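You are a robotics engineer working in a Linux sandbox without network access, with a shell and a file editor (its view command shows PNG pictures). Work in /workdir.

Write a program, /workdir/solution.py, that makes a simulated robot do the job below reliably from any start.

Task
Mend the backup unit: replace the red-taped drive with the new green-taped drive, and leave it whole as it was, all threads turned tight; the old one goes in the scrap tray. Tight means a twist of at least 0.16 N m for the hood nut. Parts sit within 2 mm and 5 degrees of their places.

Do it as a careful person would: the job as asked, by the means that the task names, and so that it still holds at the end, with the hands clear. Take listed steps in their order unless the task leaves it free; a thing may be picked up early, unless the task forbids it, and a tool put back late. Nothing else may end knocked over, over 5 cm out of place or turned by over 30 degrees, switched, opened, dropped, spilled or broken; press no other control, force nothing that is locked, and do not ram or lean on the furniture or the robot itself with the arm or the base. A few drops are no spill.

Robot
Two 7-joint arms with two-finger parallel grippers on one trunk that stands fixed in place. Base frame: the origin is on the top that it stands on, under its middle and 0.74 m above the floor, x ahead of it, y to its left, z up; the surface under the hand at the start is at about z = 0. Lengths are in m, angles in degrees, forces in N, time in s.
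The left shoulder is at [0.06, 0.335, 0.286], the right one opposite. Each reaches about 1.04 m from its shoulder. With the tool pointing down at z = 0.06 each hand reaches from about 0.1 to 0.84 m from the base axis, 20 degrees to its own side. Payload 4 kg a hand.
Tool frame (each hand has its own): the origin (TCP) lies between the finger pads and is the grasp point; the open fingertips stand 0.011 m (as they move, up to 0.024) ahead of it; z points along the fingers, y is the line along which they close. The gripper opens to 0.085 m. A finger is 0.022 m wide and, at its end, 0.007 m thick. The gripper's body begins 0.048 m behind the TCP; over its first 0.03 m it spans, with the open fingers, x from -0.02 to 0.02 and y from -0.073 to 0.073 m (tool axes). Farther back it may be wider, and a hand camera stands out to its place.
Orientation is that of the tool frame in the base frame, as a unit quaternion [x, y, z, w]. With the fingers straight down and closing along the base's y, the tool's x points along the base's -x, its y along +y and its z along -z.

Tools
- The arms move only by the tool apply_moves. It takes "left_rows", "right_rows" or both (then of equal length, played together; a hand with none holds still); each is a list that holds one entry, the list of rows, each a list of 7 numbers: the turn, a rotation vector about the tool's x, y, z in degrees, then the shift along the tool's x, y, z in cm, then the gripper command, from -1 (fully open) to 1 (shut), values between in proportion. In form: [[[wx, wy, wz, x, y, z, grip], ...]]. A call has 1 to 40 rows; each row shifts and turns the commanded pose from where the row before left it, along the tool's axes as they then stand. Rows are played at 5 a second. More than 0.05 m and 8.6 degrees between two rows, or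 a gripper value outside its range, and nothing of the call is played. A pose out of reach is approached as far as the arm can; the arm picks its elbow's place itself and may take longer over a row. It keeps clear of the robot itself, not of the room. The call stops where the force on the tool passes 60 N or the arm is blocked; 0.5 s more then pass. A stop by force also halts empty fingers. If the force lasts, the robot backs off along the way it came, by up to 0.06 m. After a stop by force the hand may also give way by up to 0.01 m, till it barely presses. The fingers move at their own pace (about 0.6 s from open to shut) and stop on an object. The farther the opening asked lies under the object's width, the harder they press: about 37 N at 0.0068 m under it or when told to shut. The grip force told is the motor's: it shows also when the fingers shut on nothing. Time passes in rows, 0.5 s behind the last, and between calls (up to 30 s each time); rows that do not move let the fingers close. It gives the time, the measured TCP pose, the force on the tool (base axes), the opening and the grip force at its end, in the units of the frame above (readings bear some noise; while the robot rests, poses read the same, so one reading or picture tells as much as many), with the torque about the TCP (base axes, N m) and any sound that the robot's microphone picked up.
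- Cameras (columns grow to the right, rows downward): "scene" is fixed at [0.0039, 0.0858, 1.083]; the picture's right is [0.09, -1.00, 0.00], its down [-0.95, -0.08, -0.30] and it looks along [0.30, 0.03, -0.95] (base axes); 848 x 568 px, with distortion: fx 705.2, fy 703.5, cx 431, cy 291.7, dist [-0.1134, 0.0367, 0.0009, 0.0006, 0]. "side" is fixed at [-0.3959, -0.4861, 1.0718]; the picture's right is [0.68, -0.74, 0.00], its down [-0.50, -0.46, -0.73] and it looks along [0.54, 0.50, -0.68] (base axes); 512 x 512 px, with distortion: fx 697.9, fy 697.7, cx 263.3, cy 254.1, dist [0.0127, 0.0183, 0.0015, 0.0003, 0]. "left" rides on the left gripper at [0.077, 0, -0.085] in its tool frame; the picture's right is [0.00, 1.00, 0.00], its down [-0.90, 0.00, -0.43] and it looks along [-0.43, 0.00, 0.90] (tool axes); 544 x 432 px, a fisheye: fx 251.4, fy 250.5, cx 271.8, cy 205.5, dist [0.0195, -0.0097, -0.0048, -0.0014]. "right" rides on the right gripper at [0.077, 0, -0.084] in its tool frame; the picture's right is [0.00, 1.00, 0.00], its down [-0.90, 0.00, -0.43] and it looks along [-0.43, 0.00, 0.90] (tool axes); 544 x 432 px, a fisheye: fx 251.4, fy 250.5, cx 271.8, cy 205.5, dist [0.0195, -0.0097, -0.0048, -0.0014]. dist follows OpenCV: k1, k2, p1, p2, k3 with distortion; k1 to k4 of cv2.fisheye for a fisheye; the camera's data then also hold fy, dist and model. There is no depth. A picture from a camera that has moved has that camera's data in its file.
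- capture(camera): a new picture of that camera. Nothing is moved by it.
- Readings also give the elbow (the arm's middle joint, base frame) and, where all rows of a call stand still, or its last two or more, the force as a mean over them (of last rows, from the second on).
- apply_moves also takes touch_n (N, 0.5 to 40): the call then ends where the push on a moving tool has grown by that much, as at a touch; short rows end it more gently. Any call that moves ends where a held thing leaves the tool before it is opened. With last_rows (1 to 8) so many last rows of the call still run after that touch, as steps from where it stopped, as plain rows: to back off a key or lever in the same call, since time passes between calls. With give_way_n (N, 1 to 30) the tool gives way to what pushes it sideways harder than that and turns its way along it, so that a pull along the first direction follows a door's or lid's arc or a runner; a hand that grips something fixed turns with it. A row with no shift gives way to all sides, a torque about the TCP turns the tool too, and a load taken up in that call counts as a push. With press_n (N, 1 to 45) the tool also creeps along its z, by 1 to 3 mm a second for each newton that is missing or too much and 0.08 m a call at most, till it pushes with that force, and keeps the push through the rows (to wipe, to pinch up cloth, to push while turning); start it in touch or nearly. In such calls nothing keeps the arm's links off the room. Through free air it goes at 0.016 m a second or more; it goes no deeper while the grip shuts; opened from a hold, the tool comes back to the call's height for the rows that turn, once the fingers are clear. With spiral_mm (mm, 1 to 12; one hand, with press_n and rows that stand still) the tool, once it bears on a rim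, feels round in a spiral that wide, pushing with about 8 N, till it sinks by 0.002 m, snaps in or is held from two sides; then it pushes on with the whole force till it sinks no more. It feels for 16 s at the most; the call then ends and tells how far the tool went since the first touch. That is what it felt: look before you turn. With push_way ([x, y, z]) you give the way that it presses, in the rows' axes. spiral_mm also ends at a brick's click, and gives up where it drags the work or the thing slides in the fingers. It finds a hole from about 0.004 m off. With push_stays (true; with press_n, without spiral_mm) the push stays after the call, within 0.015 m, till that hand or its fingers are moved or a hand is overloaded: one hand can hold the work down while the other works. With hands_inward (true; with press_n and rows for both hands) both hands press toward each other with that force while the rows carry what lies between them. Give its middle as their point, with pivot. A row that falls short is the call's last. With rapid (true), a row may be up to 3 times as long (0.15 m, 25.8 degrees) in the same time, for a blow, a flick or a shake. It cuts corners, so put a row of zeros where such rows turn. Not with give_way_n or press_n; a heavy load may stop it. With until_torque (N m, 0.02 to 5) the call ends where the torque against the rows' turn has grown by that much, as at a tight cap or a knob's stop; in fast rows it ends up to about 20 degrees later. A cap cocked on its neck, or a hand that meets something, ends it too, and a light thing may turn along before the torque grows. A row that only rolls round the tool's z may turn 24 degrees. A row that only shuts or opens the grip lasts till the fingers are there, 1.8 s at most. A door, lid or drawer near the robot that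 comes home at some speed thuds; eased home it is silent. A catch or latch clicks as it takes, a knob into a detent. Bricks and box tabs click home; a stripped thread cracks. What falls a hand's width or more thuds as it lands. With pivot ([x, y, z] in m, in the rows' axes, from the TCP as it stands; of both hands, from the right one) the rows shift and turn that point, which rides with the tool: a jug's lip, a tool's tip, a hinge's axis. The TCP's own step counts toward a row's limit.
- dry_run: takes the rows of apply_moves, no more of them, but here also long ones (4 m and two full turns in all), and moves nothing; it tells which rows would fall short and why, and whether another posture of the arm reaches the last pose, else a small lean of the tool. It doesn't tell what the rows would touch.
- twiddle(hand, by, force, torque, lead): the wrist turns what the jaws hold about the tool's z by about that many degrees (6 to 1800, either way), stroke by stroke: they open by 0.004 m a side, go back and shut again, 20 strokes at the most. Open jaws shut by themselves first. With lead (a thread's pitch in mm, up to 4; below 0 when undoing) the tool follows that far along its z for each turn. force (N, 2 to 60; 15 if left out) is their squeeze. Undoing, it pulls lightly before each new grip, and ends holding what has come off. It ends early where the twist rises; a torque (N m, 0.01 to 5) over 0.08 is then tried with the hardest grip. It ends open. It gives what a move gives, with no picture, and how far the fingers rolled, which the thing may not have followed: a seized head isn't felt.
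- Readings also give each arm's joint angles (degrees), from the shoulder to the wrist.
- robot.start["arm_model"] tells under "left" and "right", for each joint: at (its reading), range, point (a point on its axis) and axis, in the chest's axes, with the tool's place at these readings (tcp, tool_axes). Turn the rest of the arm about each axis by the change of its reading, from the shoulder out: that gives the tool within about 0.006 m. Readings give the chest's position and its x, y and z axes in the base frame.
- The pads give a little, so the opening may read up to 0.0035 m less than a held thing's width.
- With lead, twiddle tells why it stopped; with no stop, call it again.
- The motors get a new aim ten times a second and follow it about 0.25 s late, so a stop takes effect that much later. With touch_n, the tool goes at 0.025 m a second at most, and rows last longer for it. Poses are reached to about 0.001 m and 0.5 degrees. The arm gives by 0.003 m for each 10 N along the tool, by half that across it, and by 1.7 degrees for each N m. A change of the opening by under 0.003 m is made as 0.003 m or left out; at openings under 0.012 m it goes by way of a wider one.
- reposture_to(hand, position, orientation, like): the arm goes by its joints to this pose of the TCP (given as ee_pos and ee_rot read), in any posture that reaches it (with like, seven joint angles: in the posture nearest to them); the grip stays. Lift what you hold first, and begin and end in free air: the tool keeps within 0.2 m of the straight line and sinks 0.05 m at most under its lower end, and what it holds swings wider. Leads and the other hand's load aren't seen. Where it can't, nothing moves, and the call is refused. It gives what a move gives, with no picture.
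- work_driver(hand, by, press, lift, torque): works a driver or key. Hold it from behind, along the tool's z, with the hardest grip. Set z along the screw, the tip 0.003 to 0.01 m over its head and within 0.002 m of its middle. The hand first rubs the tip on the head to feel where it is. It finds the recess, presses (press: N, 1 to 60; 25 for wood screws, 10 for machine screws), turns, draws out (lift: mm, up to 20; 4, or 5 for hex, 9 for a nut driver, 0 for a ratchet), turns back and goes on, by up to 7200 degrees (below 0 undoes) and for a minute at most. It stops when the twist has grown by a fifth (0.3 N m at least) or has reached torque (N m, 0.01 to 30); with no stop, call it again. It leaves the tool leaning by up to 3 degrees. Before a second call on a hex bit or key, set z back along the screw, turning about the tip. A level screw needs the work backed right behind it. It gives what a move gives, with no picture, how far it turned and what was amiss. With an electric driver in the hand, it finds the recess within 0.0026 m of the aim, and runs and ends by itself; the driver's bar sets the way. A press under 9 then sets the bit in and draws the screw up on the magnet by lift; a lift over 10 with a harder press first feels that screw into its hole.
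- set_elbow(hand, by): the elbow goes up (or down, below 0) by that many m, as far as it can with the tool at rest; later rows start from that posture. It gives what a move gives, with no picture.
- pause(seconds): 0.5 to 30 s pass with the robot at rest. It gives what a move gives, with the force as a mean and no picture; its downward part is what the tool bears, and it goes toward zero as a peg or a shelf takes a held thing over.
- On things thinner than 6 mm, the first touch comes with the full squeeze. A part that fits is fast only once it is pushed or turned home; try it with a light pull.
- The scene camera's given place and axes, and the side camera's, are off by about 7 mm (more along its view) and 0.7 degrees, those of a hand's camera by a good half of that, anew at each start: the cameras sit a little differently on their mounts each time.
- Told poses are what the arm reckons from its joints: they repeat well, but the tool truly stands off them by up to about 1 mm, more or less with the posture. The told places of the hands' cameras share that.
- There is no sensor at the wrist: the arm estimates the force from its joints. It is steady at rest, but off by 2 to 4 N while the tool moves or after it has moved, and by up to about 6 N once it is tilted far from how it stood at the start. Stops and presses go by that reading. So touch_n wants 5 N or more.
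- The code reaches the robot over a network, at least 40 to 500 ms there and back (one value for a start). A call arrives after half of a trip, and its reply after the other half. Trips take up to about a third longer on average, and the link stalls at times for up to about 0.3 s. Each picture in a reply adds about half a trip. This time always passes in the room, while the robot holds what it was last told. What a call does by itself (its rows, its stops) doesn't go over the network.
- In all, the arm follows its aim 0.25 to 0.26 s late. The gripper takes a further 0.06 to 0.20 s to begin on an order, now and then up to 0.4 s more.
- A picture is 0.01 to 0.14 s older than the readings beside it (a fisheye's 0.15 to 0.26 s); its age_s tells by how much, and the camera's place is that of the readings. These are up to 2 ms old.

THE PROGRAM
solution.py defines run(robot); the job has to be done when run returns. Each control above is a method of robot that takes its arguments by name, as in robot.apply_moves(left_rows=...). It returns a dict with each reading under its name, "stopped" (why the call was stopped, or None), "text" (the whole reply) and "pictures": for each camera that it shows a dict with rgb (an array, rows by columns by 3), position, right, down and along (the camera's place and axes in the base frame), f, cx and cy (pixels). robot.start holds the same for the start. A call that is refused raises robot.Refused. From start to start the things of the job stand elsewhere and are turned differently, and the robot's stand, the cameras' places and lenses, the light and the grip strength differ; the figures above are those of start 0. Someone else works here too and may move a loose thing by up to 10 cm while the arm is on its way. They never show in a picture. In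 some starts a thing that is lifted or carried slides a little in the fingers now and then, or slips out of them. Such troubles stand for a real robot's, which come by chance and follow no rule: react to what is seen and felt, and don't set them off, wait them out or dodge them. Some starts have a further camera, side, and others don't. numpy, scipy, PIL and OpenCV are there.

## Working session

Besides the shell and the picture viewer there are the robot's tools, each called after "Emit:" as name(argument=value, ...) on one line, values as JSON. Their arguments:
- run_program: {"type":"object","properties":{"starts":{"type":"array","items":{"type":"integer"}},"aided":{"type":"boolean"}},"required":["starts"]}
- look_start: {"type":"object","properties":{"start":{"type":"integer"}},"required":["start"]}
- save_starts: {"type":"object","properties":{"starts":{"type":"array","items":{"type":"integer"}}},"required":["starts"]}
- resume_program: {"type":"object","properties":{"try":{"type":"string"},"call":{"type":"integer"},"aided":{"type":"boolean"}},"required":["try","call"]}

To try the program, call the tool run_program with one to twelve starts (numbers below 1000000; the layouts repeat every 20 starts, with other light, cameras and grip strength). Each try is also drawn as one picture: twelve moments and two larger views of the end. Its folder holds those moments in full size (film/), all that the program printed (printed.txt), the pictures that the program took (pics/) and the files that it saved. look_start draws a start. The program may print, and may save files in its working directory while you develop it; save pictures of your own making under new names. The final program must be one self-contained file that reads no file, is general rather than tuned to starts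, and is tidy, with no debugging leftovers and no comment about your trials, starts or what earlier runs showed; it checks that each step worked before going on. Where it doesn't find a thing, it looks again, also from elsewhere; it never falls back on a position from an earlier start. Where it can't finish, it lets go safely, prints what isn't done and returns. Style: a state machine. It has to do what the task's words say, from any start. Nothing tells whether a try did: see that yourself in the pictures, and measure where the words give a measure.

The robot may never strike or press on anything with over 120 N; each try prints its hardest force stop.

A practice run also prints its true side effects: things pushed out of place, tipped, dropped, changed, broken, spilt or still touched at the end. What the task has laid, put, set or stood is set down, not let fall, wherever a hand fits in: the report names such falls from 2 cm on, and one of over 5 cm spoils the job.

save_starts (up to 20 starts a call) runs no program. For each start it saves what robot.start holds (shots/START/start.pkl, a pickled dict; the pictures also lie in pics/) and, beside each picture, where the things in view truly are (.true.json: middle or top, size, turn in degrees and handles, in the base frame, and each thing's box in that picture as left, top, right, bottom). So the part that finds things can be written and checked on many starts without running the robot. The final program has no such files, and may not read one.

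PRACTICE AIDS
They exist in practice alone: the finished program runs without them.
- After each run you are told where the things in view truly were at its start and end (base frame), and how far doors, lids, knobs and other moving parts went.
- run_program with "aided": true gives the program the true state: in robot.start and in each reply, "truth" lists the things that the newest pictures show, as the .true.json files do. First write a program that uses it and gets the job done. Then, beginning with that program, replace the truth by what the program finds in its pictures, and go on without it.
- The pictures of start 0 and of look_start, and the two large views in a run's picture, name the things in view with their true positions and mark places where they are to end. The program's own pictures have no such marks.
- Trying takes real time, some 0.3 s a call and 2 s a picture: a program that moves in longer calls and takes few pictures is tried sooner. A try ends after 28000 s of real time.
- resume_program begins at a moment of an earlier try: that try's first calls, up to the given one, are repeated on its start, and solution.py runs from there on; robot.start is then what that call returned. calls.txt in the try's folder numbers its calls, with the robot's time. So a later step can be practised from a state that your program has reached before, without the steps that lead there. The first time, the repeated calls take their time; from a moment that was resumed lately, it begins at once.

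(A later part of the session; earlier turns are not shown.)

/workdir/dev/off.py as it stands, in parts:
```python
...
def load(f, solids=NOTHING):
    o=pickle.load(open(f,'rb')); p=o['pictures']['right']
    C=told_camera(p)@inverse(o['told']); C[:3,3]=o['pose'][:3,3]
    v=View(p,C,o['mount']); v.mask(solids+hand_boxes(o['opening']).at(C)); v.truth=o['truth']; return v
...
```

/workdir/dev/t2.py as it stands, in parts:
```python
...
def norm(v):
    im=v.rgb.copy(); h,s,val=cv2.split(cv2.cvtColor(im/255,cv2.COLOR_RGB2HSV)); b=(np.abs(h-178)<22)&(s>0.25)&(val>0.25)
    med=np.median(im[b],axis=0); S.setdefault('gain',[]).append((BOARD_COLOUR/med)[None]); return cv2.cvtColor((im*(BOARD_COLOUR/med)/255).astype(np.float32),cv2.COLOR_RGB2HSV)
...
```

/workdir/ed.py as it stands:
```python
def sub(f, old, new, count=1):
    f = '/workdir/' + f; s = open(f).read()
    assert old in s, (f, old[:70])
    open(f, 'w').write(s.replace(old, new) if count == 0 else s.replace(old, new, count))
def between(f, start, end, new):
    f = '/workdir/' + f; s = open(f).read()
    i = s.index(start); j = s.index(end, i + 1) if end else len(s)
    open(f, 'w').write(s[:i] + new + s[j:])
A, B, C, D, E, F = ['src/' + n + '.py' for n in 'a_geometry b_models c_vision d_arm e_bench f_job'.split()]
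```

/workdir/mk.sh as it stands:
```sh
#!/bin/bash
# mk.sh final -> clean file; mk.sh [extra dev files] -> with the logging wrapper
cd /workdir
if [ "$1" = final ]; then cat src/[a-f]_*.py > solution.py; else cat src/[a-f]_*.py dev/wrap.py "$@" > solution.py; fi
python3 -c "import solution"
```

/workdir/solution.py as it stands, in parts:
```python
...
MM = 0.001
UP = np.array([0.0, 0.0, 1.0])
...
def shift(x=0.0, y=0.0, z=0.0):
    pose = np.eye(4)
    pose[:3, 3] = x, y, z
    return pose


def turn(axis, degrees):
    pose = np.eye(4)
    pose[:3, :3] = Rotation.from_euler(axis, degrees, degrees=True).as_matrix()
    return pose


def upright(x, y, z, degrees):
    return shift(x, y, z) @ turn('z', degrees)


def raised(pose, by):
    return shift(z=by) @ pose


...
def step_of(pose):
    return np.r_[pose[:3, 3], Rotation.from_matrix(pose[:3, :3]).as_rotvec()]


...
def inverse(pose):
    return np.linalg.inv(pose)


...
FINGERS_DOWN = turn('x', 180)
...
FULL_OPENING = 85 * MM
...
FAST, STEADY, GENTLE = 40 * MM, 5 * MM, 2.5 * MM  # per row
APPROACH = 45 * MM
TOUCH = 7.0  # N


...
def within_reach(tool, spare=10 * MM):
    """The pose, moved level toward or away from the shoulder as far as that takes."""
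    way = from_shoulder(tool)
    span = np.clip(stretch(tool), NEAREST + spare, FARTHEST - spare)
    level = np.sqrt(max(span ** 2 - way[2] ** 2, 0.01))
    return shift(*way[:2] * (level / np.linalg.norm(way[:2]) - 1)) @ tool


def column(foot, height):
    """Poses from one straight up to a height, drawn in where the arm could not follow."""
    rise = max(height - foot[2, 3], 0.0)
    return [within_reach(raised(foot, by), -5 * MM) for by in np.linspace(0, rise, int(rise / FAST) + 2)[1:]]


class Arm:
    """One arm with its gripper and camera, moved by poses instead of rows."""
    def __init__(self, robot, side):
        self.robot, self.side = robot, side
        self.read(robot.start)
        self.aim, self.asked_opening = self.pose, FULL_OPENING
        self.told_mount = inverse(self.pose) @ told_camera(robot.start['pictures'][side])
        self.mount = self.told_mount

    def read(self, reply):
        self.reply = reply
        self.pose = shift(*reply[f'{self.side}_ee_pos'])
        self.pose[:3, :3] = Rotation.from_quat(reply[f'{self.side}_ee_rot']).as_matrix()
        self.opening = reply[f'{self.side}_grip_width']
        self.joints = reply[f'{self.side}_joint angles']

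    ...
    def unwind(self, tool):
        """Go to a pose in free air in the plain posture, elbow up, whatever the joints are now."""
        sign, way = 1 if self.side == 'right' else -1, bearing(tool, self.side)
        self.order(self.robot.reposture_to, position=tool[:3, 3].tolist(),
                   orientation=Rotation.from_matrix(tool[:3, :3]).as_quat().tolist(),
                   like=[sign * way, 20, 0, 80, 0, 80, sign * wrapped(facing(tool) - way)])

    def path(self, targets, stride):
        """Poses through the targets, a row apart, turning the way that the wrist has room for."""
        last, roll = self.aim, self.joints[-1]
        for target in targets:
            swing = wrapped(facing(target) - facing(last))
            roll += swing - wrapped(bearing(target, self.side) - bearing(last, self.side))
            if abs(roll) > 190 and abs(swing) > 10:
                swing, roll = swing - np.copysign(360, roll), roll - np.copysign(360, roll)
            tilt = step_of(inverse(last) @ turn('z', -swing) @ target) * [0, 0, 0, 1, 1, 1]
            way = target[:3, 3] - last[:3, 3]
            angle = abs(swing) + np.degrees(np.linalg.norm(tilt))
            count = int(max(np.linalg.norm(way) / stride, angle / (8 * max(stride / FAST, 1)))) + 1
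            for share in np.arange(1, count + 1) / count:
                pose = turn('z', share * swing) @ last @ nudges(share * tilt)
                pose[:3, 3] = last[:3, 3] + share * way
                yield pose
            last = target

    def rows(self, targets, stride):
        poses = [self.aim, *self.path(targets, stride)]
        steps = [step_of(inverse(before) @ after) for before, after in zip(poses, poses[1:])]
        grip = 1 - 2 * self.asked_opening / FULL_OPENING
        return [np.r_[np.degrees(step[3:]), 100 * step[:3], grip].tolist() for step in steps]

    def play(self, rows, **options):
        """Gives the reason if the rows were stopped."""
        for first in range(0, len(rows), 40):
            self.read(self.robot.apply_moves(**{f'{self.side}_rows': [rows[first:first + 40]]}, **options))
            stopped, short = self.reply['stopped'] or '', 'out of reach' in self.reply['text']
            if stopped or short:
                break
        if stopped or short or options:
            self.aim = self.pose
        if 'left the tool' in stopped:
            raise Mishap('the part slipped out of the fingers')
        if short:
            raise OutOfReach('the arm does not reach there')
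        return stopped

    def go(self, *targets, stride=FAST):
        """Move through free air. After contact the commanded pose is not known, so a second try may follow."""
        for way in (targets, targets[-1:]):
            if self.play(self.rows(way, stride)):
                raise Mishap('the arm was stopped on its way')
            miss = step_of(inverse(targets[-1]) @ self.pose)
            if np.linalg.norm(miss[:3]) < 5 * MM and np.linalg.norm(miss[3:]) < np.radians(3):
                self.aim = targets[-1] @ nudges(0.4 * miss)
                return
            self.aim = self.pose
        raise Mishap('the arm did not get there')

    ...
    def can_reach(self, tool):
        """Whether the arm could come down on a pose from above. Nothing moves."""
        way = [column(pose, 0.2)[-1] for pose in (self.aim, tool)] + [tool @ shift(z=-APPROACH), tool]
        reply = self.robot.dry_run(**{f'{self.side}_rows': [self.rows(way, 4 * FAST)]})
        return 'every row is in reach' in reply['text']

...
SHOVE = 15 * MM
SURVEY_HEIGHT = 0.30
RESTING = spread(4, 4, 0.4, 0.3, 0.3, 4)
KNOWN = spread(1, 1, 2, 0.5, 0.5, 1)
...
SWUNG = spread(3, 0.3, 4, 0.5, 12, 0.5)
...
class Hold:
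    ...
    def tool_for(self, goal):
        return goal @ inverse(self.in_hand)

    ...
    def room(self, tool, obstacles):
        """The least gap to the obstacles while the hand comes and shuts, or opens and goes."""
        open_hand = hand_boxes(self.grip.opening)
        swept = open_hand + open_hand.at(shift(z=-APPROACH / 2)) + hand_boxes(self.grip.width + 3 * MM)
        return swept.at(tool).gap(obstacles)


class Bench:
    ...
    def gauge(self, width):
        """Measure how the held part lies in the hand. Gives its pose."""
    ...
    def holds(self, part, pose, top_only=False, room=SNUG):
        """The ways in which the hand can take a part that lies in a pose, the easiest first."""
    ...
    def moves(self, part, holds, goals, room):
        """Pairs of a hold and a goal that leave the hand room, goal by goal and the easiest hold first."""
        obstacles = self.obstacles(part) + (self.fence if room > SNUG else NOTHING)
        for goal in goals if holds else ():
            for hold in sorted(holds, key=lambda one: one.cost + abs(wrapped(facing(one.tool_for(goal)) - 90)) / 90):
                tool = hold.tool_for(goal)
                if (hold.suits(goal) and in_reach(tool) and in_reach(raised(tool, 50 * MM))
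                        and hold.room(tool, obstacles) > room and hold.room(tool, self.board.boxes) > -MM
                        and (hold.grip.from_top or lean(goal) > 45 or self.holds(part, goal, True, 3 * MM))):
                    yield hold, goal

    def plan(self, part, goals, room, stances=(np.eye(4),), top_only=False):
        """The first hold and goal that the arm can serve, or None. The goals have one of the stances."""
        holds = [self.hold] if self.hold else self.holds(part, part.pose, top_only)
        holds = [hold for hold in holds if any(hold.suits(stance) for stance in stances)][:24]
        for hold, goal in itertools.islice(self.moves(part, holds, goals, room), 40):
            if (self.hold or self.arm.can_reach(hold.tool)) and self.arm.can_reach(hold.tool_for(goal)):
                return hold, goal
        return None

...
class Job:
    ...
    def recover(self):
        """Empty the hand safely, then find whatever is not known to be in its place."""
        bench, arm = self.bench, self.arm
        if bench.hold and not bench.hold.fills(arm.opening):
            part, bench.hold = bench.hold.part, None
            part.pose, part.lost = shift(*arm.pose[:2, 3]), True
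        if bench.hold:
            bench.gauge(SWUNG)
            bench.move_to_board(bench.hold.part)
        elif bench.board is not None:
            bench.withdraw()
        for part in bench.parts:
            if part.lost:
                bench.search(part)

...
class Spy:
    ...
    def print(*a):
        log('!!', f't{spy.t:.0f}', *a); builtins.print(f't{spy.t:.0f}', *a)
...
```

```bash
cd /workdir && cat lg.py; cat dev/wrap.py; python3 lg.py 029 134 0 9999 | grep -v -E "^(cands|SEARCH|== RECOVER|there|dry)" | tail -30 | cut -c1-220
```

```text
import sys,re
# lg.py run start from_t to_t [calls]
L=open(f'/workdir/runs/{sys.argv[1]}_start{sys.argv[2]}/log.txt').read().split('\n'); t=0; a,b=int(sys.argv[3]),int(sys.argv[4]); calls=len(sys.argv)>5
for l in L:
    m=re.search(r'(?:#\d+|!!|== \w+) t(\d+)',l)
    if m: t=int(m[1])
    if a<=t<=b and (calls or not l.startswith('    #')):
        l=l.replace('apply ','').replace("{'touch_n': 7.0}",'T').replace('right hand out of reach, approached as far as the arm can','OOR').replace(' (right hand): the force on the tool changed by as much as was asked; the commanded pose now lies',' TOUCH').replace('-taped drive','').replace(' (1 is at the shoulder)','').replace("'",'')
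        print(re.sub(r'(\d)\.\d\b(?!\d)',r'\1',l.strip())[:170] if not calls or not l.startswith('    #') else re.sub(r'(\d)\.\d\b(?!\d)',r'\1',l.strip())[:150])


# ======== development wrapper (never part of the final file)
import pickle, sys, time, traceback, builtins
_LOG = None
def log(*a):
    builtins.print(*a, file=_LOG, flush=True)
def fm(p):
    return '(%.1f %.1f %.1f h%.1f l%.1f)' % (*(p[:3, 3] * 1000), heading(p), lean(p))
def p_near(o, s): return s.job.bench.tray.pose is not None and np.linalg.norm(s.job.bench.tray.pose[:2, 3] - o['right_ee_pos'][:2]) < 0.06 and o['right_ee_pos'][2] < 0.1
class Spy:
    def __init__(s, robot):
        s.r = robot; s.start = robot.start; s.Refused = robot.Refused; s.n = 0; s.calls = 0; s.t = 0; s.truth = {}; s.job = None; s.last = robot.start; s.things = []
    def __getattr__(s, name):
        def call(**k):
            s.calls += 1
            o = getattr(s.r, name)(**k)
            s.things = o.get('truth', getattr(s, 'things', []))
            if name == 'capture':
                s.n += 1
                if k['camera'] == 'right' and s.job:
                    pickle.dump(dict(pictures=o['pictures'], truth=o.get('truth', []), pose=s.job.arm.pose, mount=s.job.arm.mount, told=s.job.arm.told_mount, opening=s.job.arm.opening), open('p%03d.pkl' % s.n, 'wb'))
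                return o
            if name == 'dry_run':
                if 'every row is in reach' not in o['text']: log('    dry', o['text'][:200].replace('\n', ' '))
                return o
            s.t = o['t']
            extra = [l[:230] for l in o['text'].split('\n') if not l.startswith(('left_', 'right_', 'chest', 't:', 'head', 'left joints', 'right joints', 'strokes'))]
            if s.job and s.job.bench.old_drive.pose is not None and p_near(o, s): extra.append(str([(t['centre'], t['yaw'], t['tilt']) for t in s.things if t['name'] == 'red-taped drive']))
            opts = {a: b for a, b in k.items() if not a.endswith('rows') and a != 'hand'}
            p = np.array(o['right_ee_pos']) * 1000; F = o['right_ft_force']
            log(f"    #{s.calls} t{s.t:.0f} {name[:5]} {opts or ''} p=({p[0]:.1f} {p[1]:.1f} {p[2]:.1f}) w={o['right_grip_width']*1000:.1f}/{o['right_grip_force']:.0f} F=({F[0]:.0f} {F[1]:.0f} {F[2]:.0f}) j7={o['right_joint angles'][6]:.0f} {' | '.join(extra)}")
            return o
        return call
NAMES = {'right hood nut': 'hood nut', 'left hood nut': 'hood nut', 'hood': 'black hood', 'retaining bar': 'bar'}
def vs_truth(spy, part):
    if part.pose is None: return 'None'
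    m = part.middle(); n = NAMES.get(part.name, part.name)
    c = [t for t in getattr(spy, 'things', []) if n in t['name'] and 'centre' in t]
    s = fm(part.pose)
    if c:
        t = min(c, key=lambda t: np.linalg.norm(m - t['centre']))
        s += ' err=(%.1f %.1f %.1f) true yaw %s tilt %s' % (*((m - t['centre']) * 1000), t.get('yaw'), t.get('tilt'))
    return s
_plain_run = run
def run(robot):
    global _LOG, refine, print
    _LOG = open('log.txt', 'w'); spy = Spy(robot); job = Job(spy); spy.job = job
    plain_refine = refine; Q = []
    def refine(model, pose, views, width):
        r = plain_refine(model, pose, views, width); Q.append(r[1]); return r
    def print(*a):
        log('!!', f't{spy.t:.0f}', *a); builtins.print(f't{spy.t:.0f}', *a)
    def hook(obj, name, after=None, before=None):
        f = getattr(obj, name)
        def g(*a, **k):
            if before: before(*a)
            r = f(*a, **k)
            if after: after(r, *a)
            return r
        setattr(obj, name, g)
    b = job.bench
    for st in State:
        if st is not State.DONE: hook(job, st.name.lower(), before=lambda st=st: log('==', st.name, f't{spy.t:.0f} #{spy.calls}', [p.name for p in b.parts if p.lost] or ''))
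    hook(b, 'find', lambda r, p, *a: log(f'  find p{spy.n}', p.name, 'q=%.2f' % Q[-1], vs_truth(spy, p)))
    hook(b, 'search', lambda r, p, *a: log(f'  searched p{spy.n}', p.name, vs_truth(spy, p)), lambda p, *a: log(f'  SEARCH p{spy.n}', p.name, 'q=%.2f' % Q[-1]))
    hook(b, 'candidates', lambda r, p, *a: log(f'   cands p{spy.n}', [(fm(x), round(float(q), 2)) for x, q in r[:3]]))
    hook(b, 'gauge', lambda r, *a: log(f'  gauge p{spy.n}', 'q=%.2f' % Q[-1], 'in hand', fm(FINGERS_DOWN @ b.hold.in_hand), vs_truth(spy, b.hold.part)))
    hook(b, 'still_there', lambda r, p: log(f'  there p{spy.n}', p.name, 'q=%.2f' % Q[-1], r, vs_truth(spy, p)))
    hook(b, 'plan_push', lambda r, p: log('  PUSH', p.name, fm(r[0]), fm(r[1])))
    hook(b, 'plan_clearing', lambda r, p: log('  CLEAR', r and (r[0].part.name, fm(r[1]))))
    hook(b, 'plan_as_it_lies', lambda r, p: log('  ASIS', r and fm(r[1])))
    hook(b, 'take', before=lambda h: log('  take', h.part.name, h.part.grips.index(h.grip), fm(h.tool)))
    hook(job, 'place_unit', lambda r, u, *a: log('  unit', fm(u), 'q=%.2f' % Q[-1]) if b.board is not None else None)
    hook(job, 'calibrate_camera', lambda r: log('  unit', fm(b.unit)))
    hook(job, 'survey_board', lambda r: log('  board', b.board.low, b.board.high, [(p.name, fm(p.spot)) for p in b.parts if p.spot is not None]))
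    if 'DEV' in globals(): DEV(job, spy, hook)
    try:
        job.run()
    except Exception:
        log(traceback.format_exc()); builtins.print("CRASH", traceback.format_exc().splitlines()[-1][:150])
DROP red (250 -56 248 h35 l173)
!! t1090 scrap old drive: DROPPED
searched p82 red (187 -80 16 h-2 l96) err=(0 -0 -0) true yaw -180 tilt 97
== SCRAP_OLD_DRIVE t1110 #303
find p84 scrap tray q=0.77 (274 -235 7 h90 l0) err=(-1 -0 -1) true yaw -90 tilt 0
find p86 red q=0.96 (187 -80 16 h-2 l96) err=(1 -0 -0) true yaw -180 tilt 97
take red 10 (136 -79 22 h-1 l173)
gauge p88 q=0.91 in hand (50 0 -11 h20 l90) (188 -79 17 h-3 l96) err=(1 -0 0) true yaw 179 tilt 97
gauge p89 q=0.94 in hand (50 0 -11 h-171 l89) (363 327 43 h-58 l89) err=(1 -0 1) true yaw -94 tilt 90
find p91 red q=0.87 (364 326 12 h-84 l89) err=(0 -0 -0) true yaw -101 tilt 90
!! t1182 scrap old drive: the red does not lie in the tray yet
== SCRAP_OLD_DRIVE t1183 #412
find p93 scrap tray q=0.79 (274 -235 7 h90 l0) err=(-0 -0 -1) true yaw -90 tilt 0
find p95 red q=0.89 (364 326 12 h-83 l89) err=(0 -0 -0) true yaw -101 tilt 90
take red 5 (364 249 28 h90 l135)
gauge p97 q=0.87 in hand (42 -0 -67 h-180 l43) (364 327 11 h-97 l88) err=(0 0 -0) true yaw -97 tilt 90
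!! t1243 scrap old drive: the arm does not reach there
gauge p98 q=0.69 in hand (42 -0 -68 h-179 l43) (387 212 36 h30 l9) err=(1 -0 -0) true yaw -149 tilt 11
!! t1243 recover: there is no room to set the red down
gauge p99 q=0.68 in hand (42 -0 -68 h-179 l43) (387 212 36 h30 l9) err=(1 -0 -0) true yaw -149 tilt 11
!! t1243 recover: there is no room to set the red down
gauge p100 q=0.67 in hand (42 -0 -68 h-179 l43) (387 212 36 h31 l9) err=(1 -0 -0) true yaw -149 tilt 11
!! t1243 recover: there is no room to set the red down
gauge p101 q=0.67 in hand (42 -0 -68 h-179 l43) (387 212 36 h31 l9) err=(1 -0 -0) true yaw -149 tilt 11
!! t1243 recover: there is no room to set the red down
gauge p102 q=0.67 in hand (42 -0 -68 h-179 l43) (387 212 36 h31 l9) err=(1 -0 -0) true yaw -149 tilt 11
!! t1243 recover: there is no room to set the red down
!! t1336 leaving: the arm does not reach there
!! t1336 Not done: scrap old drive, fit new drive, fit bar, fit hood, fit left nut, fit right nut, check result
```

```bash
cd /workdir && python3 lg.py 029 134 1205 1244 c | grep -v -E "^(cands|SEARCH|== RECOVER|there)" | head -24 | cut -c1-260; grep -n -A1 "t1243 apply" runs/029_start134/log.txt | head -5 | cut -c1-600
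```

```text
#501 t1220  p=(364 217 60) w=85/0 F=(-2 1 -2) j7=134
#503 t1224 T p=(364 249 27) w=85/0 F=(-1 1 -4) j7=133
#504 t1225  p=(364 249 27) w=85/0 F=(-1 1 -2) j7=133
#505 t1226  p=(364 249 27) w=85/0 F=(-1 1 -4) j7=134
#506 t1227  p=(364 249 28) w=85/0 F=(-1 1 -4) j7=134
#507 t1228  p=(364 249 27) w=85/0 F=(-3 2 -4) j7=133
#508 t1229  p=(364 249 28) w=70/40 F=(-1 2 -1) j7=133
gauge p97 q=0.87 in hand (42 -0 -67 h-180 l43) (364 327 11 h-97 l88) err=(0 0 -0) true yaw -97 tilt 90
#510 t1231  p=(365 250 42) w=70/40 F=(-3 0 -5) j7=130
#511 t1240  p=(384 213 117) w=70/40 F=(-0 -0 -2) j7=-134
#512 t1243  p=(385 210 117) w=70/40 F=(-1 1 -2) j7=-167 OOR: row 4 (row 4: the arm would meet the robots body; short by 0.001 m and 6 degrees)
!! t1243 scrap old drive: the arm does not reach there
gauge p98 q=0.69 in hand (42 -0 -68 h-179 l43) (387 212 36 h30 l9) err=(1 -0 -0) true yaw -149 tilt 11
dry right hand would fall short: row 1 (row 1: the arm would meet the robots body; short by 0.008 m and 0 degrees; another posture of the arm reaches the last pose)
dry right hand would fall short: row 1 (row 1: the arm would meet the robots body; short by 0.008 m and 0 degrees; another posture of the arm reaches the last pose)
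dry right hand would fall short: row 1 (row 1: the arm would meet the robots body; short by 0.008 m and 0 degrees; another posture of the arm reaches the last pose)
dry right hand would fall short: row 1 (row 1: the arm would meet the robots body; short by 0.008 m and 0 degrees; another posture of the arm reaches the last pose)
dry right hand would fall short: row 1 (row 1: the arm would meet the robots body; short by 0.008 m and 0 degrees; another posture of the arm reaches the last pose)
dry right hand would fall short: row 1, 6, 7, 8, 9, 10, 11, 12, 13, 14 (row 1: the arm would meet the robots body; short by 0.008 m and 0 degrees; another posture of the 
dry right hand would fall short: row 1 (row 1: the arm would meet the robots body; short by 0.008 m and 0 degrees; another posture of the arm reaches the last pose)
dry right hand would fall short: row 1 (row 1: the arm would meet the robots body; short by 0.008 m and 0 degrees; another posture of the arm reaches the last pose)
dry right hand would fall short: row 1, 6, 7, 8, 9, 10, 11, 12, 13, 14 (row 1: the arm would meet the robots body; short by 0.008 m and 0 degrees; another posture of the 
dry right hand would fall short: row 1, 6, 7, 8, 9, 10, 11, 12, 13, 14 (row 1: the arm would meet the robots body; short by 0.008 m and 0 degrees; another posture of the 
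dry right hand would fall short: row 1 (row 1: the arm would meet the robots body; short by 0.008 m and 0 degrees; another posture of the arm reaches the last pose)
460:    #512 t1243 apply  p=(385.8 210.9 117.1) w=70.1/40 F=(-1 1 -2) j7=-167 right hand out of reach, approached as far as the arm can: row 4 (row 4: the arm would meet the robot's body; short by 0.001 m and 6.0 degrees)
461-!! t1243 scrap old drive: the arm does not reach thereTraceback (most recent call last):
  File "/workdir/lg.py", line 9, in <module>
    print(re.sub(r'(\d)\.\d\b(?!\d)',r'\1',l.strip())[:170] if not calls or not l.startswith('    #') else re.sub(r'(\d)\.\d\b(?!\d)',r'\1',l.strip())[:150])
    ~~~~~^^^^^^^^^^^^^^^^^^^^^^^^^^^^^^^^^^^^^^^^^^^^^^^^^^^^^^^^^^^^^^^^^^^^^^^^^^^^^^^^^^^^^^^^^^^^^^^^^^^^^^^^^^^^^^^^^^^^^^^^^^^^^^^^^^^^^^^^^^^^^^^^^^^^
BrokenPipeError: [Errno 32] Broken pipe
```

```bash
cd /workdir && cp -r src src_029 && cat > e13.py <<'EOF'
from ed import *
# plan: holds that the arm cannot take are left out
sub(E, '''        for goal in goals if holds else ():
            for hold in sorted(''', '''        for goal in goals:
            if not holds:
                return
            for hold in sorted(''')
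sub(E, '''            if (self.hold or self.arm.can_reach(hold.tool)) and self.arm.can_reach(hold.tool_for(goal)):
                return hold, goal
''', '''            if not self.hold and not self.arm.can_reach(hold.tool):
                holds.remove(hold)
            elif self.arm.can_reach(hold.tool_for(goal)):
                return hold, goal
''')
# an arm that has wound itself up
sub(D, '''        self.aim, self.asked_opening = self.pose, FULL_OPENING
''', '''        self.aim, self.asked_opening, self.fell_short = self.pose, FULL_OPENING, False
''')
sub(D, '''        if stopped or short or options:
            self.aim = self.pose
''', '''        self.fell_short = short
        if stopped or short or options:
            self.aim = self.pose
''')
sub(D, '''    def path(self, targets, stride):''', '''    def come_free(self):
        """After a pose that it could not take: rise, drawing away from the trunk, and take the plain posture."""
        for _ in range(8):
            if self.pose[2, 3] < HIGH_UP:
                with suppress(OutOfReach):
                    self.go(within_reach(shift(8 * MM, 0, FAST) @ self.pose))
        if self.pose[2, 3] > HIGH_UP - FAST:
            tool = upright(max(self.pose[0, 3], 0.35), np.clip(self.pose[1, 3], -0.3, 0.1), HIGH_UP + FAST, 90)
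            self.unwind(within_reach(tool @ FINGERS_DOWN))

    def path(self, targets, stride):''')
sub(D, '''APPROACH = 45 * MM
''', '''APPROACH = 45 * MM
HIGH_UP = 0.30
''')
sub(E, '''SURVEY_HEIGHT = 0.30
''', '')
for f in (E, F):
    sub(f, 'SURVEY_HEIGHT', 'HIGH_UP', 0)
sub(F, '''        if bench.hold:
            bench.gauge(SWUNG)
''', '''        if bench.hold:
            if arm.fell_short:
                arm.come_free()
            bench.gauge(SWUNG)
''')
EOF
python3 e13.py && ./mk.sh final && awk 'length>120{print FILENAME":"FNR": "length}' src/*.py; python3 -m pyflakes solution.py 2>&1 | head; python3 - <<'EOF'
import re,ast
s=open('/workdir/solution.py').read()
t=ast.parse(s)
names=set()
for n in ast.walk(t):
    if isinstance(n,(ast.FunctionDef,ast.ClassDef)): names.add(n.name)
    if isinstance(n,ast.Name) and isinstance(n.ctx,ast.Store): names.add(n.id)
    if isinstance(n,ast.Attribute) and isinstance(n.ctx,ast.Store): names.add(n.attr)
print([n for n in sorted(names) if len(re.findall(r'\b'+n+r'\b',s))<2])
EOF
cat dev/drops.py
```

```text
python3.13: No module named pyflakes
['CALIBRATE_CAMERA', 'CHECK_RESULT', 'FIND_UNIT', 'FIT_BAR', 'FIT_HOOD', 'FIT_LEFT_NUT', 'FIT_NEW_DRIVE', 'FIT_RIGHT_NUT', 'REMOVE_BAR', 'REMOVE_HOOD', 'REMOVE_LEFT_NUT', 'REMOVE_RIGHT_NUT', 'SCRAP_OLD_DRIVE', 'SURVEY_BOARD', '__add__', 'calibrate_camera', 'check_result', 'find_unit', 'fit_bar', 'fit_hood', 'fit_left_nut', 'fit_new_drive', 'fit_right_nut', 'get_ready', 'recover', 'remove_bar', 'remove_hood', 'remove_left_nut', 'remove_right_nut', 'survey_board']
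def DEV(job, spy, hook):
    """Lets parts go in mid carry, to practise the recoveries."""
    rng = np.random.default_rng(int(spy.start['pictures']['scene']['rgb'].astype(np.int64).sum()))
    b, arm = job.bench, job.arm
    S = dict(armed=False, state='', done=set())
    for st in State:
        if st not in (State.DONE, State.RECOVER): hook(job, st.name.lower(), before=lambda st=st: S.update(state=st.name))
    def arm_it():
        S['armed'] = S['state'] not in S['done'] and rng.random() < CHANCE.get(S['state'], 0.5)
        S['done'].add(S['state']); S['skip'] = rng.integers(0, 2) if S['state'] == 'SCRAP_OLD_DRIVE' else 0
    hook(b, 'lift', after=lambda r: arm_it())
    play = arm.play
    def dropping(rows, **options):
        if S['armed'] and b.hold and not options and len(rows) >= 4:
            if S['skip']:
                S['skip'] -= 1; return play(rows)
            S['armed'] = False
            k = int(rng.integers(1, min(len(rows), 34) - 1)); g = 1 - 2 * min(b.hold.grip.width + 0.012, 0.085) / 0.085
            play(rows[:k] + [r[:6] + [g] for r in rows[k:k + 3]] + [[0] * 6 + [g]] * 2 + [[0] * 6 + [1]] * 4)
            arm.aim = arm.pose
            log('  DROP', b.hold.part.name, fm(arm.pose))
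            raise Mishap('DROPPED')
        return play(rows, **options)
    arm.play = dropping
    job.tighten = lambda tool: True
    seated = job.seated
    job.seated = lambda part, height=1.5 * MM: seated(part, 8.5 * MM if part in b.nuts else height)
CHANCE = dict(SCRAP_OLD_DRIVE=0.4, FIT_NEW_DRIVE=0.4, REMOVE_RIGHT_NUT=0.7, REMOVE_LEFT_NUT=0.7, FIT_LEFT_NUT=0.7, FIT_RIGHT_NUT=0.7, REMOVE_HOOD=0.25, FIT_HOOD=0.25, REMOVE_BAR=0.3, FIT_BAR=0.3)
```

```bash
cd /workdir && python3 - <<'EOF'
from ed import *
sub(D, '''rise, drawing away from the trunk, and take''', '''rise as far as it can, and take''')
sub(D, '''self.go(within_reach(shift(8 * MM, 0, FAST) @ self.pose))''', '''self.go(within_reach(raised(self.pose, FAST)))''')
EOF
cat > dev/free.py <<'EOF'

def run(robot):
    class R:
        pass
    r = R()
    for n in ('apply_moves', 'capture', 'reposture_to', 'dry_run', 'Refused'): setattr(r, n, getattr(robot, n))
    r.start = dict(robot.start); r.start['pictures'] = robot.capture(camera='right')['pictures']
    arm = Arm(r, 'right'); arm.asked_opening = 0.0
    play = arm.play
    def p(rows, **o):
        try: return play(rows, **o)
        finally: print(np.round(arm.pose[:3, 3] * 1000), arm.joints, arm.fell_short)
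    arm.play = p
    print(np.round(arm.pose[:3, 3] * 1000), arm.joints)
    try: arm.come_free()
    except Exception as e: print('EXC', e)
    print(np.round(arm.pose[:3, 3] * 1000), arm.joints, arm.opening, arm.reply['stopped'])
EOF
cat src/[a-f]_*.py dev/free.py > solution.py; ls runs | tail -6; grep -n -E "^ *51[0-4]" runs/029_start134/calls.txt | cut -c1-200; head -3 runs/029_start134/calls.txt | cut -c1-200
```

```text
028_start135
029_start130
029_start131
029_start132
029_start134
029_start135
510:510 1230.9 s apply_moves
511:511 1240.0 s apply_moves
512:512 1242.8 s apply_moves
513:513 1242.9 s capture
514:514 1243.4 s dry_run
1 4.0 s apply_moves
2 5.0 s apply_moves
3 5.2 s capture
```

Emit:
resume_program(try="029_start134", call=512)

```text
start 134: the program ran to its end; ended at 1250 s after 9 calls; force stops 0; side effects: bu failed is still touched; picture: runs/030_start134/film.png
truly, at the start (base frame, m): black hood middle [0.24, 0.05, 0.123], turned -90.0 degrees; green-taped drive middle [0.275, -0.1, 0.058], turned -90.0 degrees; hood nut middle [0.24, 0.116, 0.141], turned -90.0 degrees; hood nut middle [0.24, -0.016, 0.141], turned -90.0 degrees; scrap top [0.275, -0.235, 0.012], turned -90.0 degrees; drive leaflet middle [0.582, 0.214, 0.133], turned -89.0 degrees; backup unit case middle [0.24, 0.05, 0.077], turned -90.0 degrees; teal work board middle [0.295, 0.05, 0.019], turned -90.0 degrees; scrap tray middle [0.275, -0.235, 0.026], turned -90.0 degrees; rumpled work t-shirt middle [0.542, -0.157, 0.044], its own corners (two of the hem, then the upper outer ends) [[0.448, -0.165, 0.003], [0.552, -0.139, 0.002], [0.461, -0.286, 0.012], [0.473, -0.098, 0.001]], the middle of its top edge [0.652, -0.189, 0.005], 12%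 lying open
truly, at the end (base frame, m): clamp bar middle [0.275, 0.229, 0.013], turned -90.0 degrees; black hood middle [0.364, 0.054, 0.045], turned -90.0 degrees; blue-taped drive middle [0.24, 0.095, 0.07], turned -90.0 degrees; blue-taped drive middle [0.24, 0.065, 0.07], turned -90.0 degrees; blue-taped drive middle [0.24, 0.005, 0.07], turned -90.0 degrees; green-taped drive middle [0.275, -0.1, 0.058], turned -90.0 degrees; hood nut middle [0.332, 0.183, 0.016], turned 65.0 degrees; hood nut middle [0.353, -0.073, 0.016], turned -55.0 degrees; red-taped drive middle [0.394, 0.216, 0.164], turned -149.0 degrees; scrap top [0.275, -0.235, 0.012], turned -90.0 degrees; drive leaflet middle [0.582, 0.214, 0.133], turned -89.0 degrees; teal work board middle [0.295, 0.05, 0.019], turned -90.0 degrees; backup unit case middle [0.24, 0.05, 0.077], turned -90.0 degrees; rumpled work t-shirt middle [0.542, -0.157, 0.044], its own corners (two of the hem, then the upper outer ends) [[0.448, -0.165, 0.003], [0.552, -0.139, 0.002], [0.461, -0.286, 0.012], [0.473, -0.098, 0.001]], the middle of its top edge [0.652, -0.189, 0.005], 12% lying open
[386. 211. 117.] [-80.0, -55.0, -119.6, 95.3, -61.1, 29.7, -167.0]
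[386. 210. 157.] [-79.1, -51.4, -117.4, 93.5, -53.8, 33.2, -172.1] False
[386. 210. 194.] [-77.3, -50.0, -112.5, 90.9, -50.7, 38.8, -175.2] False
[386. 210. 194.] [-77.3, -50.0, -112.5, 90.9, -50.7, 38.8, -175.1] True
[386. 210. 194.] [-77.3, -50.0, -112.5, 90.9, -50.7, 38.8, -175.1] True
[386. 210. 194.] [-77.3, -50.0, -112.5, 90.9, -50.7, 38.8, -175.1] True
[386. 210. 194.] [-77.3, -50.0, -112.5, 90.9, -50.7, 38.8, -175.1] True
[386. 210. 194.] [-77.3, -50.0, -112.5, 90.9, -50.7, 38.8, -175.1] True
[386. 210. 194.] [-77.3, -50.0, -112.5, 90.9, -50.7, 38.8, -175.1] True
[386. 210. 194.] [-77.3, -50.0, -112.5, 90.9, -50.7, 38.8, -175.1] 0.0701 None
```

```bash
cd /workdir && python3 - <<'EOF'
from ed import *
between(D, '''    def come_free(self):''', '''    def path(self''', '''    def come_free(self):
        """After a pose that it could not take: rise as far as it can, then take the plain posture higher up."""
        with suppress(OutOfReach):
            self.go(*column(self.pose, HIGH_UP), self.pose @ shift(*UP @ self.pose[:3, :3] * 0))
        if self.pose[2, 3] > 0.18:
            self.unwind(within_reach(upright(*self.pose[:2, 3], HIGH_UP + FAST, 90) @ FINGERS_DOWN))

''')
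sub(D, '''            self.go(*column(self.pose, HIGH_UP), self.pose @ shift(*UP @ self.pose[:3, :3] * 0))
''', '''            self.go(*column(self.pose, HIGH_UP))
''')
EOF
cat src/[a-f]_*.py dev/free.py > solution.py; python3 -c "import solution"
```

```text
(no output)
```

Emit:
resume_program(try="029_start134", call=512)

```text
start 134: the program ran to its end; ended at 1245 s after 3 calls; force stops 0; side effects: bu failed is still touched; picture: runs/031_start134/film.png
truly, at the start (base frame, m): black hood middle [0.24, 0.05, 0.123], turned -90.0 degrees; green-taped drive middle [0.275, -0.1, 0.058], turned -90.0 degrees; hood nut middle [0.24, 0.116, 0.141], turned -90.0 degrees; hood nut middle [0.24, -0.016, 0.141], turned -90.0 degrees; scrap top [0.275, -0.235, 0.012], turned -90.0 degrees; drive leaflet middle [0.582, 0.214, 0.133], turned -89.0 degrees; backup unit case middle [0.24, 0.05, 0.077], turned -90.0 degrees; teal work board middle [0.295, 0.05, 0.019], turned -90.0 degrees; scrap tray middle [0.275, -0.235, 0.026], turned -90.0 degrees; rumpled work t-shirt middle [0.542, -0.157, 0.044], its own corners (two of the hem, then the upper outer ends) [[0.448, -0.165, 0.003], [0.552, -0.139, 0.002], [0.461, -0.286, 0.012], [0.473, -0.098, 0.001]], the middle of its top edge [0.652, -0.189, 0.005], 12% lying open
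truly, at the end (base frame, m): clamp bar middle [0.275, 0.229, 0.013], turned -90.0 degrees; black hood middle [0.364, 0.054, 0.045], turned -90.0 degrees; blue-taped drive middle [0.24, 0.095, 0.07], turned -90.0 degrees; blue-taped drive middle [0.24, 0.065, 0.07], turned -90.0 degrees; blue-taped drive middle [0.24, 0.005, 0.07], turned -90.0 degrees; green-taped drive middle [0.275, -0.1, 0.058], turned -90.0 degrees; hood nut middle [0.332, 0.183, 0.016], turned 65.0 degrees; hood nut middle [0.353, -0.073, 0.016], turned -55.0 degrees; red-taped drive middle [0.394, 0.216, 0.162], turned -149.0 degrees; scrap top [0.275, -0.235, 0.012], turned -90.0 degrees; drive leaflet middle [0.582, 0.214, 0.133], turned -89.0 degrees; teal work board middle [0.295, 0.05, 0.019], turned -90.0 degrees; backup unit case middle [0.24, 0.05, 0.077], turned -90.0 degrees; rumpled work t-shirt middle [0.542, -0.157, 0.044], its own corners (two of the hem, then the upper outer ends) [[0.448, -0.165, 0.003], [0.552, -0.139, 0.002], [0.461, -0.286, 0.012], [0.473, -0.098, 0.001]], the middle of its top edge [0.652, -0.189, 0.005], 12% lying open
[386. 211. 117.] [-80.0, -55.0, -119.6, 95.3, -61.1, 29.7, -167.0]
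[386. 210. 192.] [-77.6, -49.6, -113.4, 91.3, -50.6, 38.0, -174.5] True
EXC it found no way there; nothing moved
[386. 210. 192.] [-77.6, -49.6, -113.4, 91.3, -50.6, 38.0, -174.5] 0.0701 None
```

```bash
cd /workdir && python3 - <<'EOF'
from ed import *
between(D, '''    def come_free(self):''', '''    def path(self''', '''    def come_free(self):
        """After a pose that it could not take: go back the way that it came, then up, where there is more room."""
        misses = [np.linalg.norm(step_of(inverse(pose) @ self.pose)) for pose in self.trail]
        self.go(*self.trail[np.argmin(misses)::-1])
        self.go(*column(self.aim, HIGH_UP))

''')
sub(D, '''        self.aim, self.asked_opening, self.fell_short = self.pose, FULL_OPENING, False
''', '''        self.aim, self.asked_opening = self.pose, FULL_OPENING
        self.trail, self.fell_short = [self.pose], False
''')
sub(D, '''        poses = [self.aim, *self.path(targets, stride)]
        steps''', '''        poses = [self.aim, *self.path(targets, stride)]
        steps''')
sub(D, '''        for way in (targets, targets[-1:]):
''', '''        self.trail = [self.aim, *self.path(targets, FAST)]
        for way in (targets, targets[-1:]):
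''')
sub(D, '''        self.fell_short = short
''', '''        self.fell_short = short and not options
''')
import pickle, numpy as np
P = pickle.load(open('runs/029_start134/p098.pkl','rb'))['pose']
open('dev/free.py','w').write(open('dev/free.py').read().replace('''    try: arm.come_free()''', '''    stuck = np.array(%r)
    further = shift(*stuck[:3, 3]) @ turn('z', -30) @ shift(*-stuck[:3, 3]) @ stuck
    try: arm.go(column(arm.aim, 0.117)[-1], stuck, further)
    except Exception as e: print('EXC', e)
    try:
        arm.come_free(); print('free')
        arm.go(column(further, arm.aim[2, 3])[-1], further)''' % (P.round(5).tolist(),)))
EOF
cat src/[a-f]_*.py dev/free.py > solution.py; python3 -c "import solution"; tail -14 dev/free.py
```

```text
(no output)
```

Emit:
resume_program(try="029_start134", call=510)

```text
start 134: the program crashed; ended at 1231 s after 0 calls; force stops 0; side effects: bu failed is still touched; picture: runs/032_start134/film.png
truly, at the start (base frame, m): black hood middle [0.24, 0.05, 0.123], turned -90.0 degrees; green-taped drive middle [0.275, -0.1, 0.058], turned -90.0 degrees; hood nut middle [0.24, 0.116, 0.141], turned -90.0 degrees; hood nut middle [0.24, -0.016, 0.141], turned -90.0 degrees; scrap top [0.275, -0.235, 0.012], turned -90.0 degrees; drive leaflet middle [0.582, 0.214, 0.133], turned -89.0 degrees; backup unit case middle [0.24, 0.05, 0.077], turned -90.0 degrees; teal work board middle [0.295, 0.05, 0.019], turned -90.0 degrees; scrap tray middle [0.275, -0.235, 0.026], turned -90.0 degrees; rumpled work t-shirt middle [0.542, -0.157, 0.044], its own corners (two of the hem, then the upper outer ends) [[0.448, -0.165, 0.003], [0.552, -0.139, 0.002], [0.461, -0.286, 0.012], [0.473, -0.098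, 0.001]], the middle of its top edge [0.652, -0.189, 0.005], 12% lying open
truly, at the end (base frame, m): clamp bar middle [0.275, 0.229, 0.013], turned -90.0 degrees; black hood middle [0.364, 0.054, 0.045], turned -90.0 degrees; blue-taped drive middle [0.24, 0.095, 0.07], turned -90.0 degrees; blue-taped drive middle [0.24, 0.065, 0.07], turned -90.0 degrees; blue-taped drive middle [0.24, 0.005, 0.07], turned -90.0 degrees; green-taped drive middle [0.275, -0.1, 0.058], turned -90.0 degrees; hood nut middle [0.332, 0.183, 0.016], turned 65.0 degrees; hood nut middle [0.353, -0.073, 0.016], turned -55.0 degrees; red-taped drive middle [0.365, 0.277, 0.026], turned 135.0 degrees; scrap top [0.275, -0.235, 0.012], turned -90.0 degrees; drive leaflet middle [0.582, 0.214, 0.133], turned -89.0 degrees; teal work board middle [0.295, 0.05, 0.019], turned -90.0 degrees; backup unit case middle [0.24, 0.05, 0.077], turned -90.0 degrees; rumpled work t-shirt middle [0.542, -0.157, 0.044], its own corners (two of the hem, then the upper outer ends) [[0.448, -0.165, 0.003], [0.552, -0.139, 0.002], [0.461, -0.286, 0.012], [0.473, -0.098, 0.001]], the middle of its top edge [0.652, -0.189, 0.005], 12% lying open
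Traceback (most recent call last):
  File "solution.py", line 1963, in run
    Job(robot).run()
    ~~~^^^^^^^
  File "solution.py", line 1559, in __init__
    self.arm = Arm(robot, 'right')
               ~~~^^^^^^^^^^^^^^^^
  File "solution.py", line 853, in __init__
    self.told_mount = inverse(self.pose) @ told_camera(robot.start['pictures'][side])
                                                       ~~~~~~~~~~~~~~~~~~~~~~~^^^^^^
KeyError: 'right'
```

```bash
cd /workdir && python3 - <<'EOF'
import pickle
P = pickle.load(open('runs/029_start134/p098.pkl','rb'))['pose']
open('dev/free.py','w').write('''

def run(robot):
    class R:
        pass
    r = R()
    for n in ('apply_moves', 'capture', 'reposture_to', 'dry_run', 'Refused'): setattr(r, n, getattr(robot, n))
    r.start = dict(robot.start); r.start['pictures'] = robot.capture(camera='right')['pictures']
    arm = Arm(r, 'right'); arm.asked_opening = 0.0
    play = arm.play
    def p(rows, **o):
        try: return play(rows, **o)
        finally: print(np.round(arm.pose[:3, 3] * 1000), arm.joints, arm.fell_short)
    arm.play = p
    stuck = np.array(%r)
    further = shift(*stuck[:3, 3]) @ turn('z', -30) @ shift(*-stuck[:3, 3]) @ stuck
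    try: arm.go(column(arm.aim, 0.117)[-1], stuck, further)
    except Exception as e: print('EXC', e)
    try:
        arm.come_free(); print('free')
        arm.go(column(further, arm.aim[2, 3])[-1], further)
    except Exception as e: print('EXC', e)
''' % (P.round(6).tolist(),))
EOF
cat src/[a-f]_*.py dev/free.py > solution.py; python3 -c "import solution"; tail -3 solution.py
```

```text
        arm.come_free(); print('free')
        arm.go(column(further, arm.aim[2, 3])[-1], further)
    except Exception as e: print('EXC', e)
```

Emit:
resume_program(try="029_start134", call=510)

```text
start 134: the program ran to its end; ended at 1263 s after 7 calls; force stops 0; side effects: bu failed is still touched; picture: runs/033_start134/film.png
truly, at the start (base frame, m): black hood middle [0.24, 0.05, 0.123], turned -90.0 degrees; green-taped drive middle [0.275, -0.1, 0.058], turned -90.0 degrees; hood nut middle [0.24, 0.116, 0.141], turned -90.0 degrees; hood nut middle [0.24, -0.016, 0.141], turned -90.0 degrees; scrap top [0.275, -0.235, 0.012], turned -90.0 degrees; drive leaflet middle [0.582, 0.214, 0.133], turned -89.0 degrees; backup unit case middle [0.24, 0.05, 0.077], turned -90.0 degrees; teal work board middle [0.295, 0.05, 0.019], turned -90.0 degrees; scrap tray middle [0.275, -0.235, 0.026], turned -90.0 degrees; rumpled work t-shirt middle [0.542, -0.157, 0.044], its own corners (two of the hem, then the upper outer ends) [[0.448, -0.165, 0.003], [0.552, -0.139, 0.002], [0.461, -0.286, 0.012], [0.473, -0.098, 0.001]], the middle of its top edge [0.652, -0.189, 0.005], 12% lying open
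truly, at the end (base frame, m): clamp bar middle [0.275, 0.229, 0.013], turned -90.0 degrees; black hood middle [0.364, 0.054, 0.045], turned -90.0 degrees; blue-taped drive middle [0.24, 0.095, 0.07], turned -90.0 degrees; blue-taped drive middle [0.24, 0.065, 0.07], turned -90.0 degrees; blue-taped drive middle [0.24, 0.005, 0.07], turned -90.0 degrees; green-taped drive middle [0.275, -0.1, 0.058], turned -90.0 degrees; hood nut middle [0.332, 0.183, 0.016], turned 65.0 degrees; hood nut middle [0.353, -0.073, 0.016], turned -55.0 degrees; red-taped drive middle [0.396, 0.212, 0.087], turned -179.0 degrees; scrap top [0.275, -0.235, 0.012], turned -90.0 degrees; drive leaflet middle [0.582, 0.214, 0.133], turned -89.0 degrees; teal work board middle [0.295, 0.05, 0.019], turned -90.0 degrees; backup unit case middle [0.24, 0.05, 0.077], turned -90.0 degrees; rumpled work t-shirt middle [0.542, -0.157, 0.044], its own corners (two of the hem, then the upper outer ends) [[0.448, -0.165, 0.003], [0.552, -0.139, 0.002], [0.461, -0.286, 0.012], [0.473, -0.098, 0.001]], the middle of its top edge [0.652, -0.189, 0.005], 12% lying open
[385. 211. 117.] [-79.6, -55.0, -119.8, 95.4, -59.9, 29.0, -168.8] True
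EXC the arm does not reach there
[366. 249.  42.] [-116.2, -55.3, -153.1, 100.3, -108.3, 48.4, 131.3] False
[366. 250. 300.] [-107.3, -32.5, -138.5, 87.7, -71.6, 56.4, 86.9] False
free
[386. 211. 117.] [-82.1, -58.3, -126.5, 78.6, -18.3, 43.6, 124.5] False
```

```bash
cd /workdir && ./mk.sh && cat dev/t24.py && nproc && (time timeout 500 python3 dev/t24.py drive 24 0.05 2>&1 | tail -30 | cut -c1-200)
```

```text
exec(open('/workdir/dev/t7.py').read().split("if __name__")[0])
FakeArm.can_reach=lambda s,t: True
import multiprocessing as mp
def solve(b,part,steps=7):
    out=[]
    for i in range(steps):
        if part.tilt()<10 and b.holds(part,part.pose,top_only=True): return out+['OK']
        plan=b.plan_move(part); tag=''
        if not plan: plan=b.plan_clearing(part); tag='clear '+(plan[0].part.name[:5] if plan else '')
        if plan:
            h,g=plan; blind=h.part.model.is_round and lean(h.tool@h.in_hand@inverse(h.part.pose))>45
            h.part.pose=shift(*g[:2,3]-h.part.middle()[:2])@h.part.pose if blind else g
            out.append(tag+('asis' if blind else '')+'g%d>%d'%(h.part.grips.index(h.grip),lean(g)))
        else:
            try: a,z=b.plan_push(part)
            except Mishap: return out+['STUCK']
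            w=z[:3,3]-a[:3,3]; w*=1-CLEARANCE/np.linalg.norm(w); part.pose=shift(*w)@part.pose; out.append('push%d,%d'%tuple(w[:2]*1000))
    return out+['LOOP']
def case(seed):
    rng=np.random.default_rng(seed); cx,cy=rng.choice([.24,.29]),rng.choice([0,.05,.1,.15,.2])
    job=make(cx,cy); park(job); b=job.bench; kind=sys.argv[1]
    part=dict(nut=b.nuts[seed%2],drive=b.new_drive,bar=b.bar,hood=b.hood)[kind]
    for p in (b.hood,b.bar,*b.nuts): p.pose,p.spot=p.spot,None
    if kind=='nut': b.hood.pose,b.bar.pose,b.new_drive.pose=b.hood.seat,None,None
    if kind=='hood': b.bar.pose=None
    rests=dict(nut=NUT.rests,drive=NEW_DRIVE.sides,bar=BAR.rests[:1],hood=HOOD.rests)[kind]
    while True:
        P=shift(cx+rng.uniform(-.11,.2),cy+rng.uniform(-.25,.1 if kind=="drive" else .2),0)@part.model.resting(rests[rng.integers(len(rests))],rng.uniform(0,360),BOARD_TOP)
        if b.board.overhang(part.model.middle_at(P)[None])[0]: P=raised(P,-.003 if b.board.overhang(part.model.boxes.at(P).corners()).min()==0 else -.008)
        if 0<part.model.boxes.at(P).gap(b.obstacles(part))<float(sys.argv[3]): break
    part.pose=P; t=time.time(); m=np.round((part.middle()-[cx,cy,0])*1000)[:2].astype(int).tolist()
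    r=solve(b,part); return '%d c=%.2f,%.2f %s l%d %s %ds'%(seed,cx,cy,m,lean(P),' '.join(r),time.time()-t)
if __name__=='__main__':
  with mp.Pool(2) as P:
    for r in P.imap(case,range(int(sys.argv[2]))): print(r,flush=True)
2
0 c=0.29,0.15 [-92, -117] l89 g7>0 OK 0s
1 c=0.24,0.10 [185, -200] l89 g1>0 OK 0s
2 c=0.29,0.05 [-78, -179] l89 g12>89 g7>0 OK 2s
3 c=0.29,0.00 [179, -177] l89 g7>0 OK 0s
4 c=0.29,0.20 [-104, -13] l89 g5>0 OK 2s
5 c=0.29,0.20 [-95, 100] l89 push1,14 push1,14 push1,14 push1,14 push1,14 STUCK 72s
6 c=0.24,0.10 [-108, -8] l89 clear retaig0>0 g10>89 g7>0 OK 29s
7 c=0.29,0.15 [-102, -120] l89 clear hoodg0>0 g10>89 g7>0 OK 85s
8 c=0.29,0.05 [-90, -120] l89 g6>0 OK 0s
9 c=0.24,0.20 [-82, -120] l89 push14,-2 push14,-2 push14,-2 push14,-2 push2,14 push2,14 STUCK 260s
10 c=0.29,0.20 [-104, -113] l89 push1,14 push1,14 push1,14 push1,14 push1,14 push1,14 push1,14 LOOP 226s
11 c=0.24,0.00 [178, -225] l89 g7>0 OK 0s
12 c=0.29,0.05 [183, -184] l89 g7>0 OK 0s
real	8m20.018s
user	0m0.550s
sys	0m0.046s
```

```bash
cd /workdir && pkill -f t24.py; ./mk.sh
```

```text
(no output)
```

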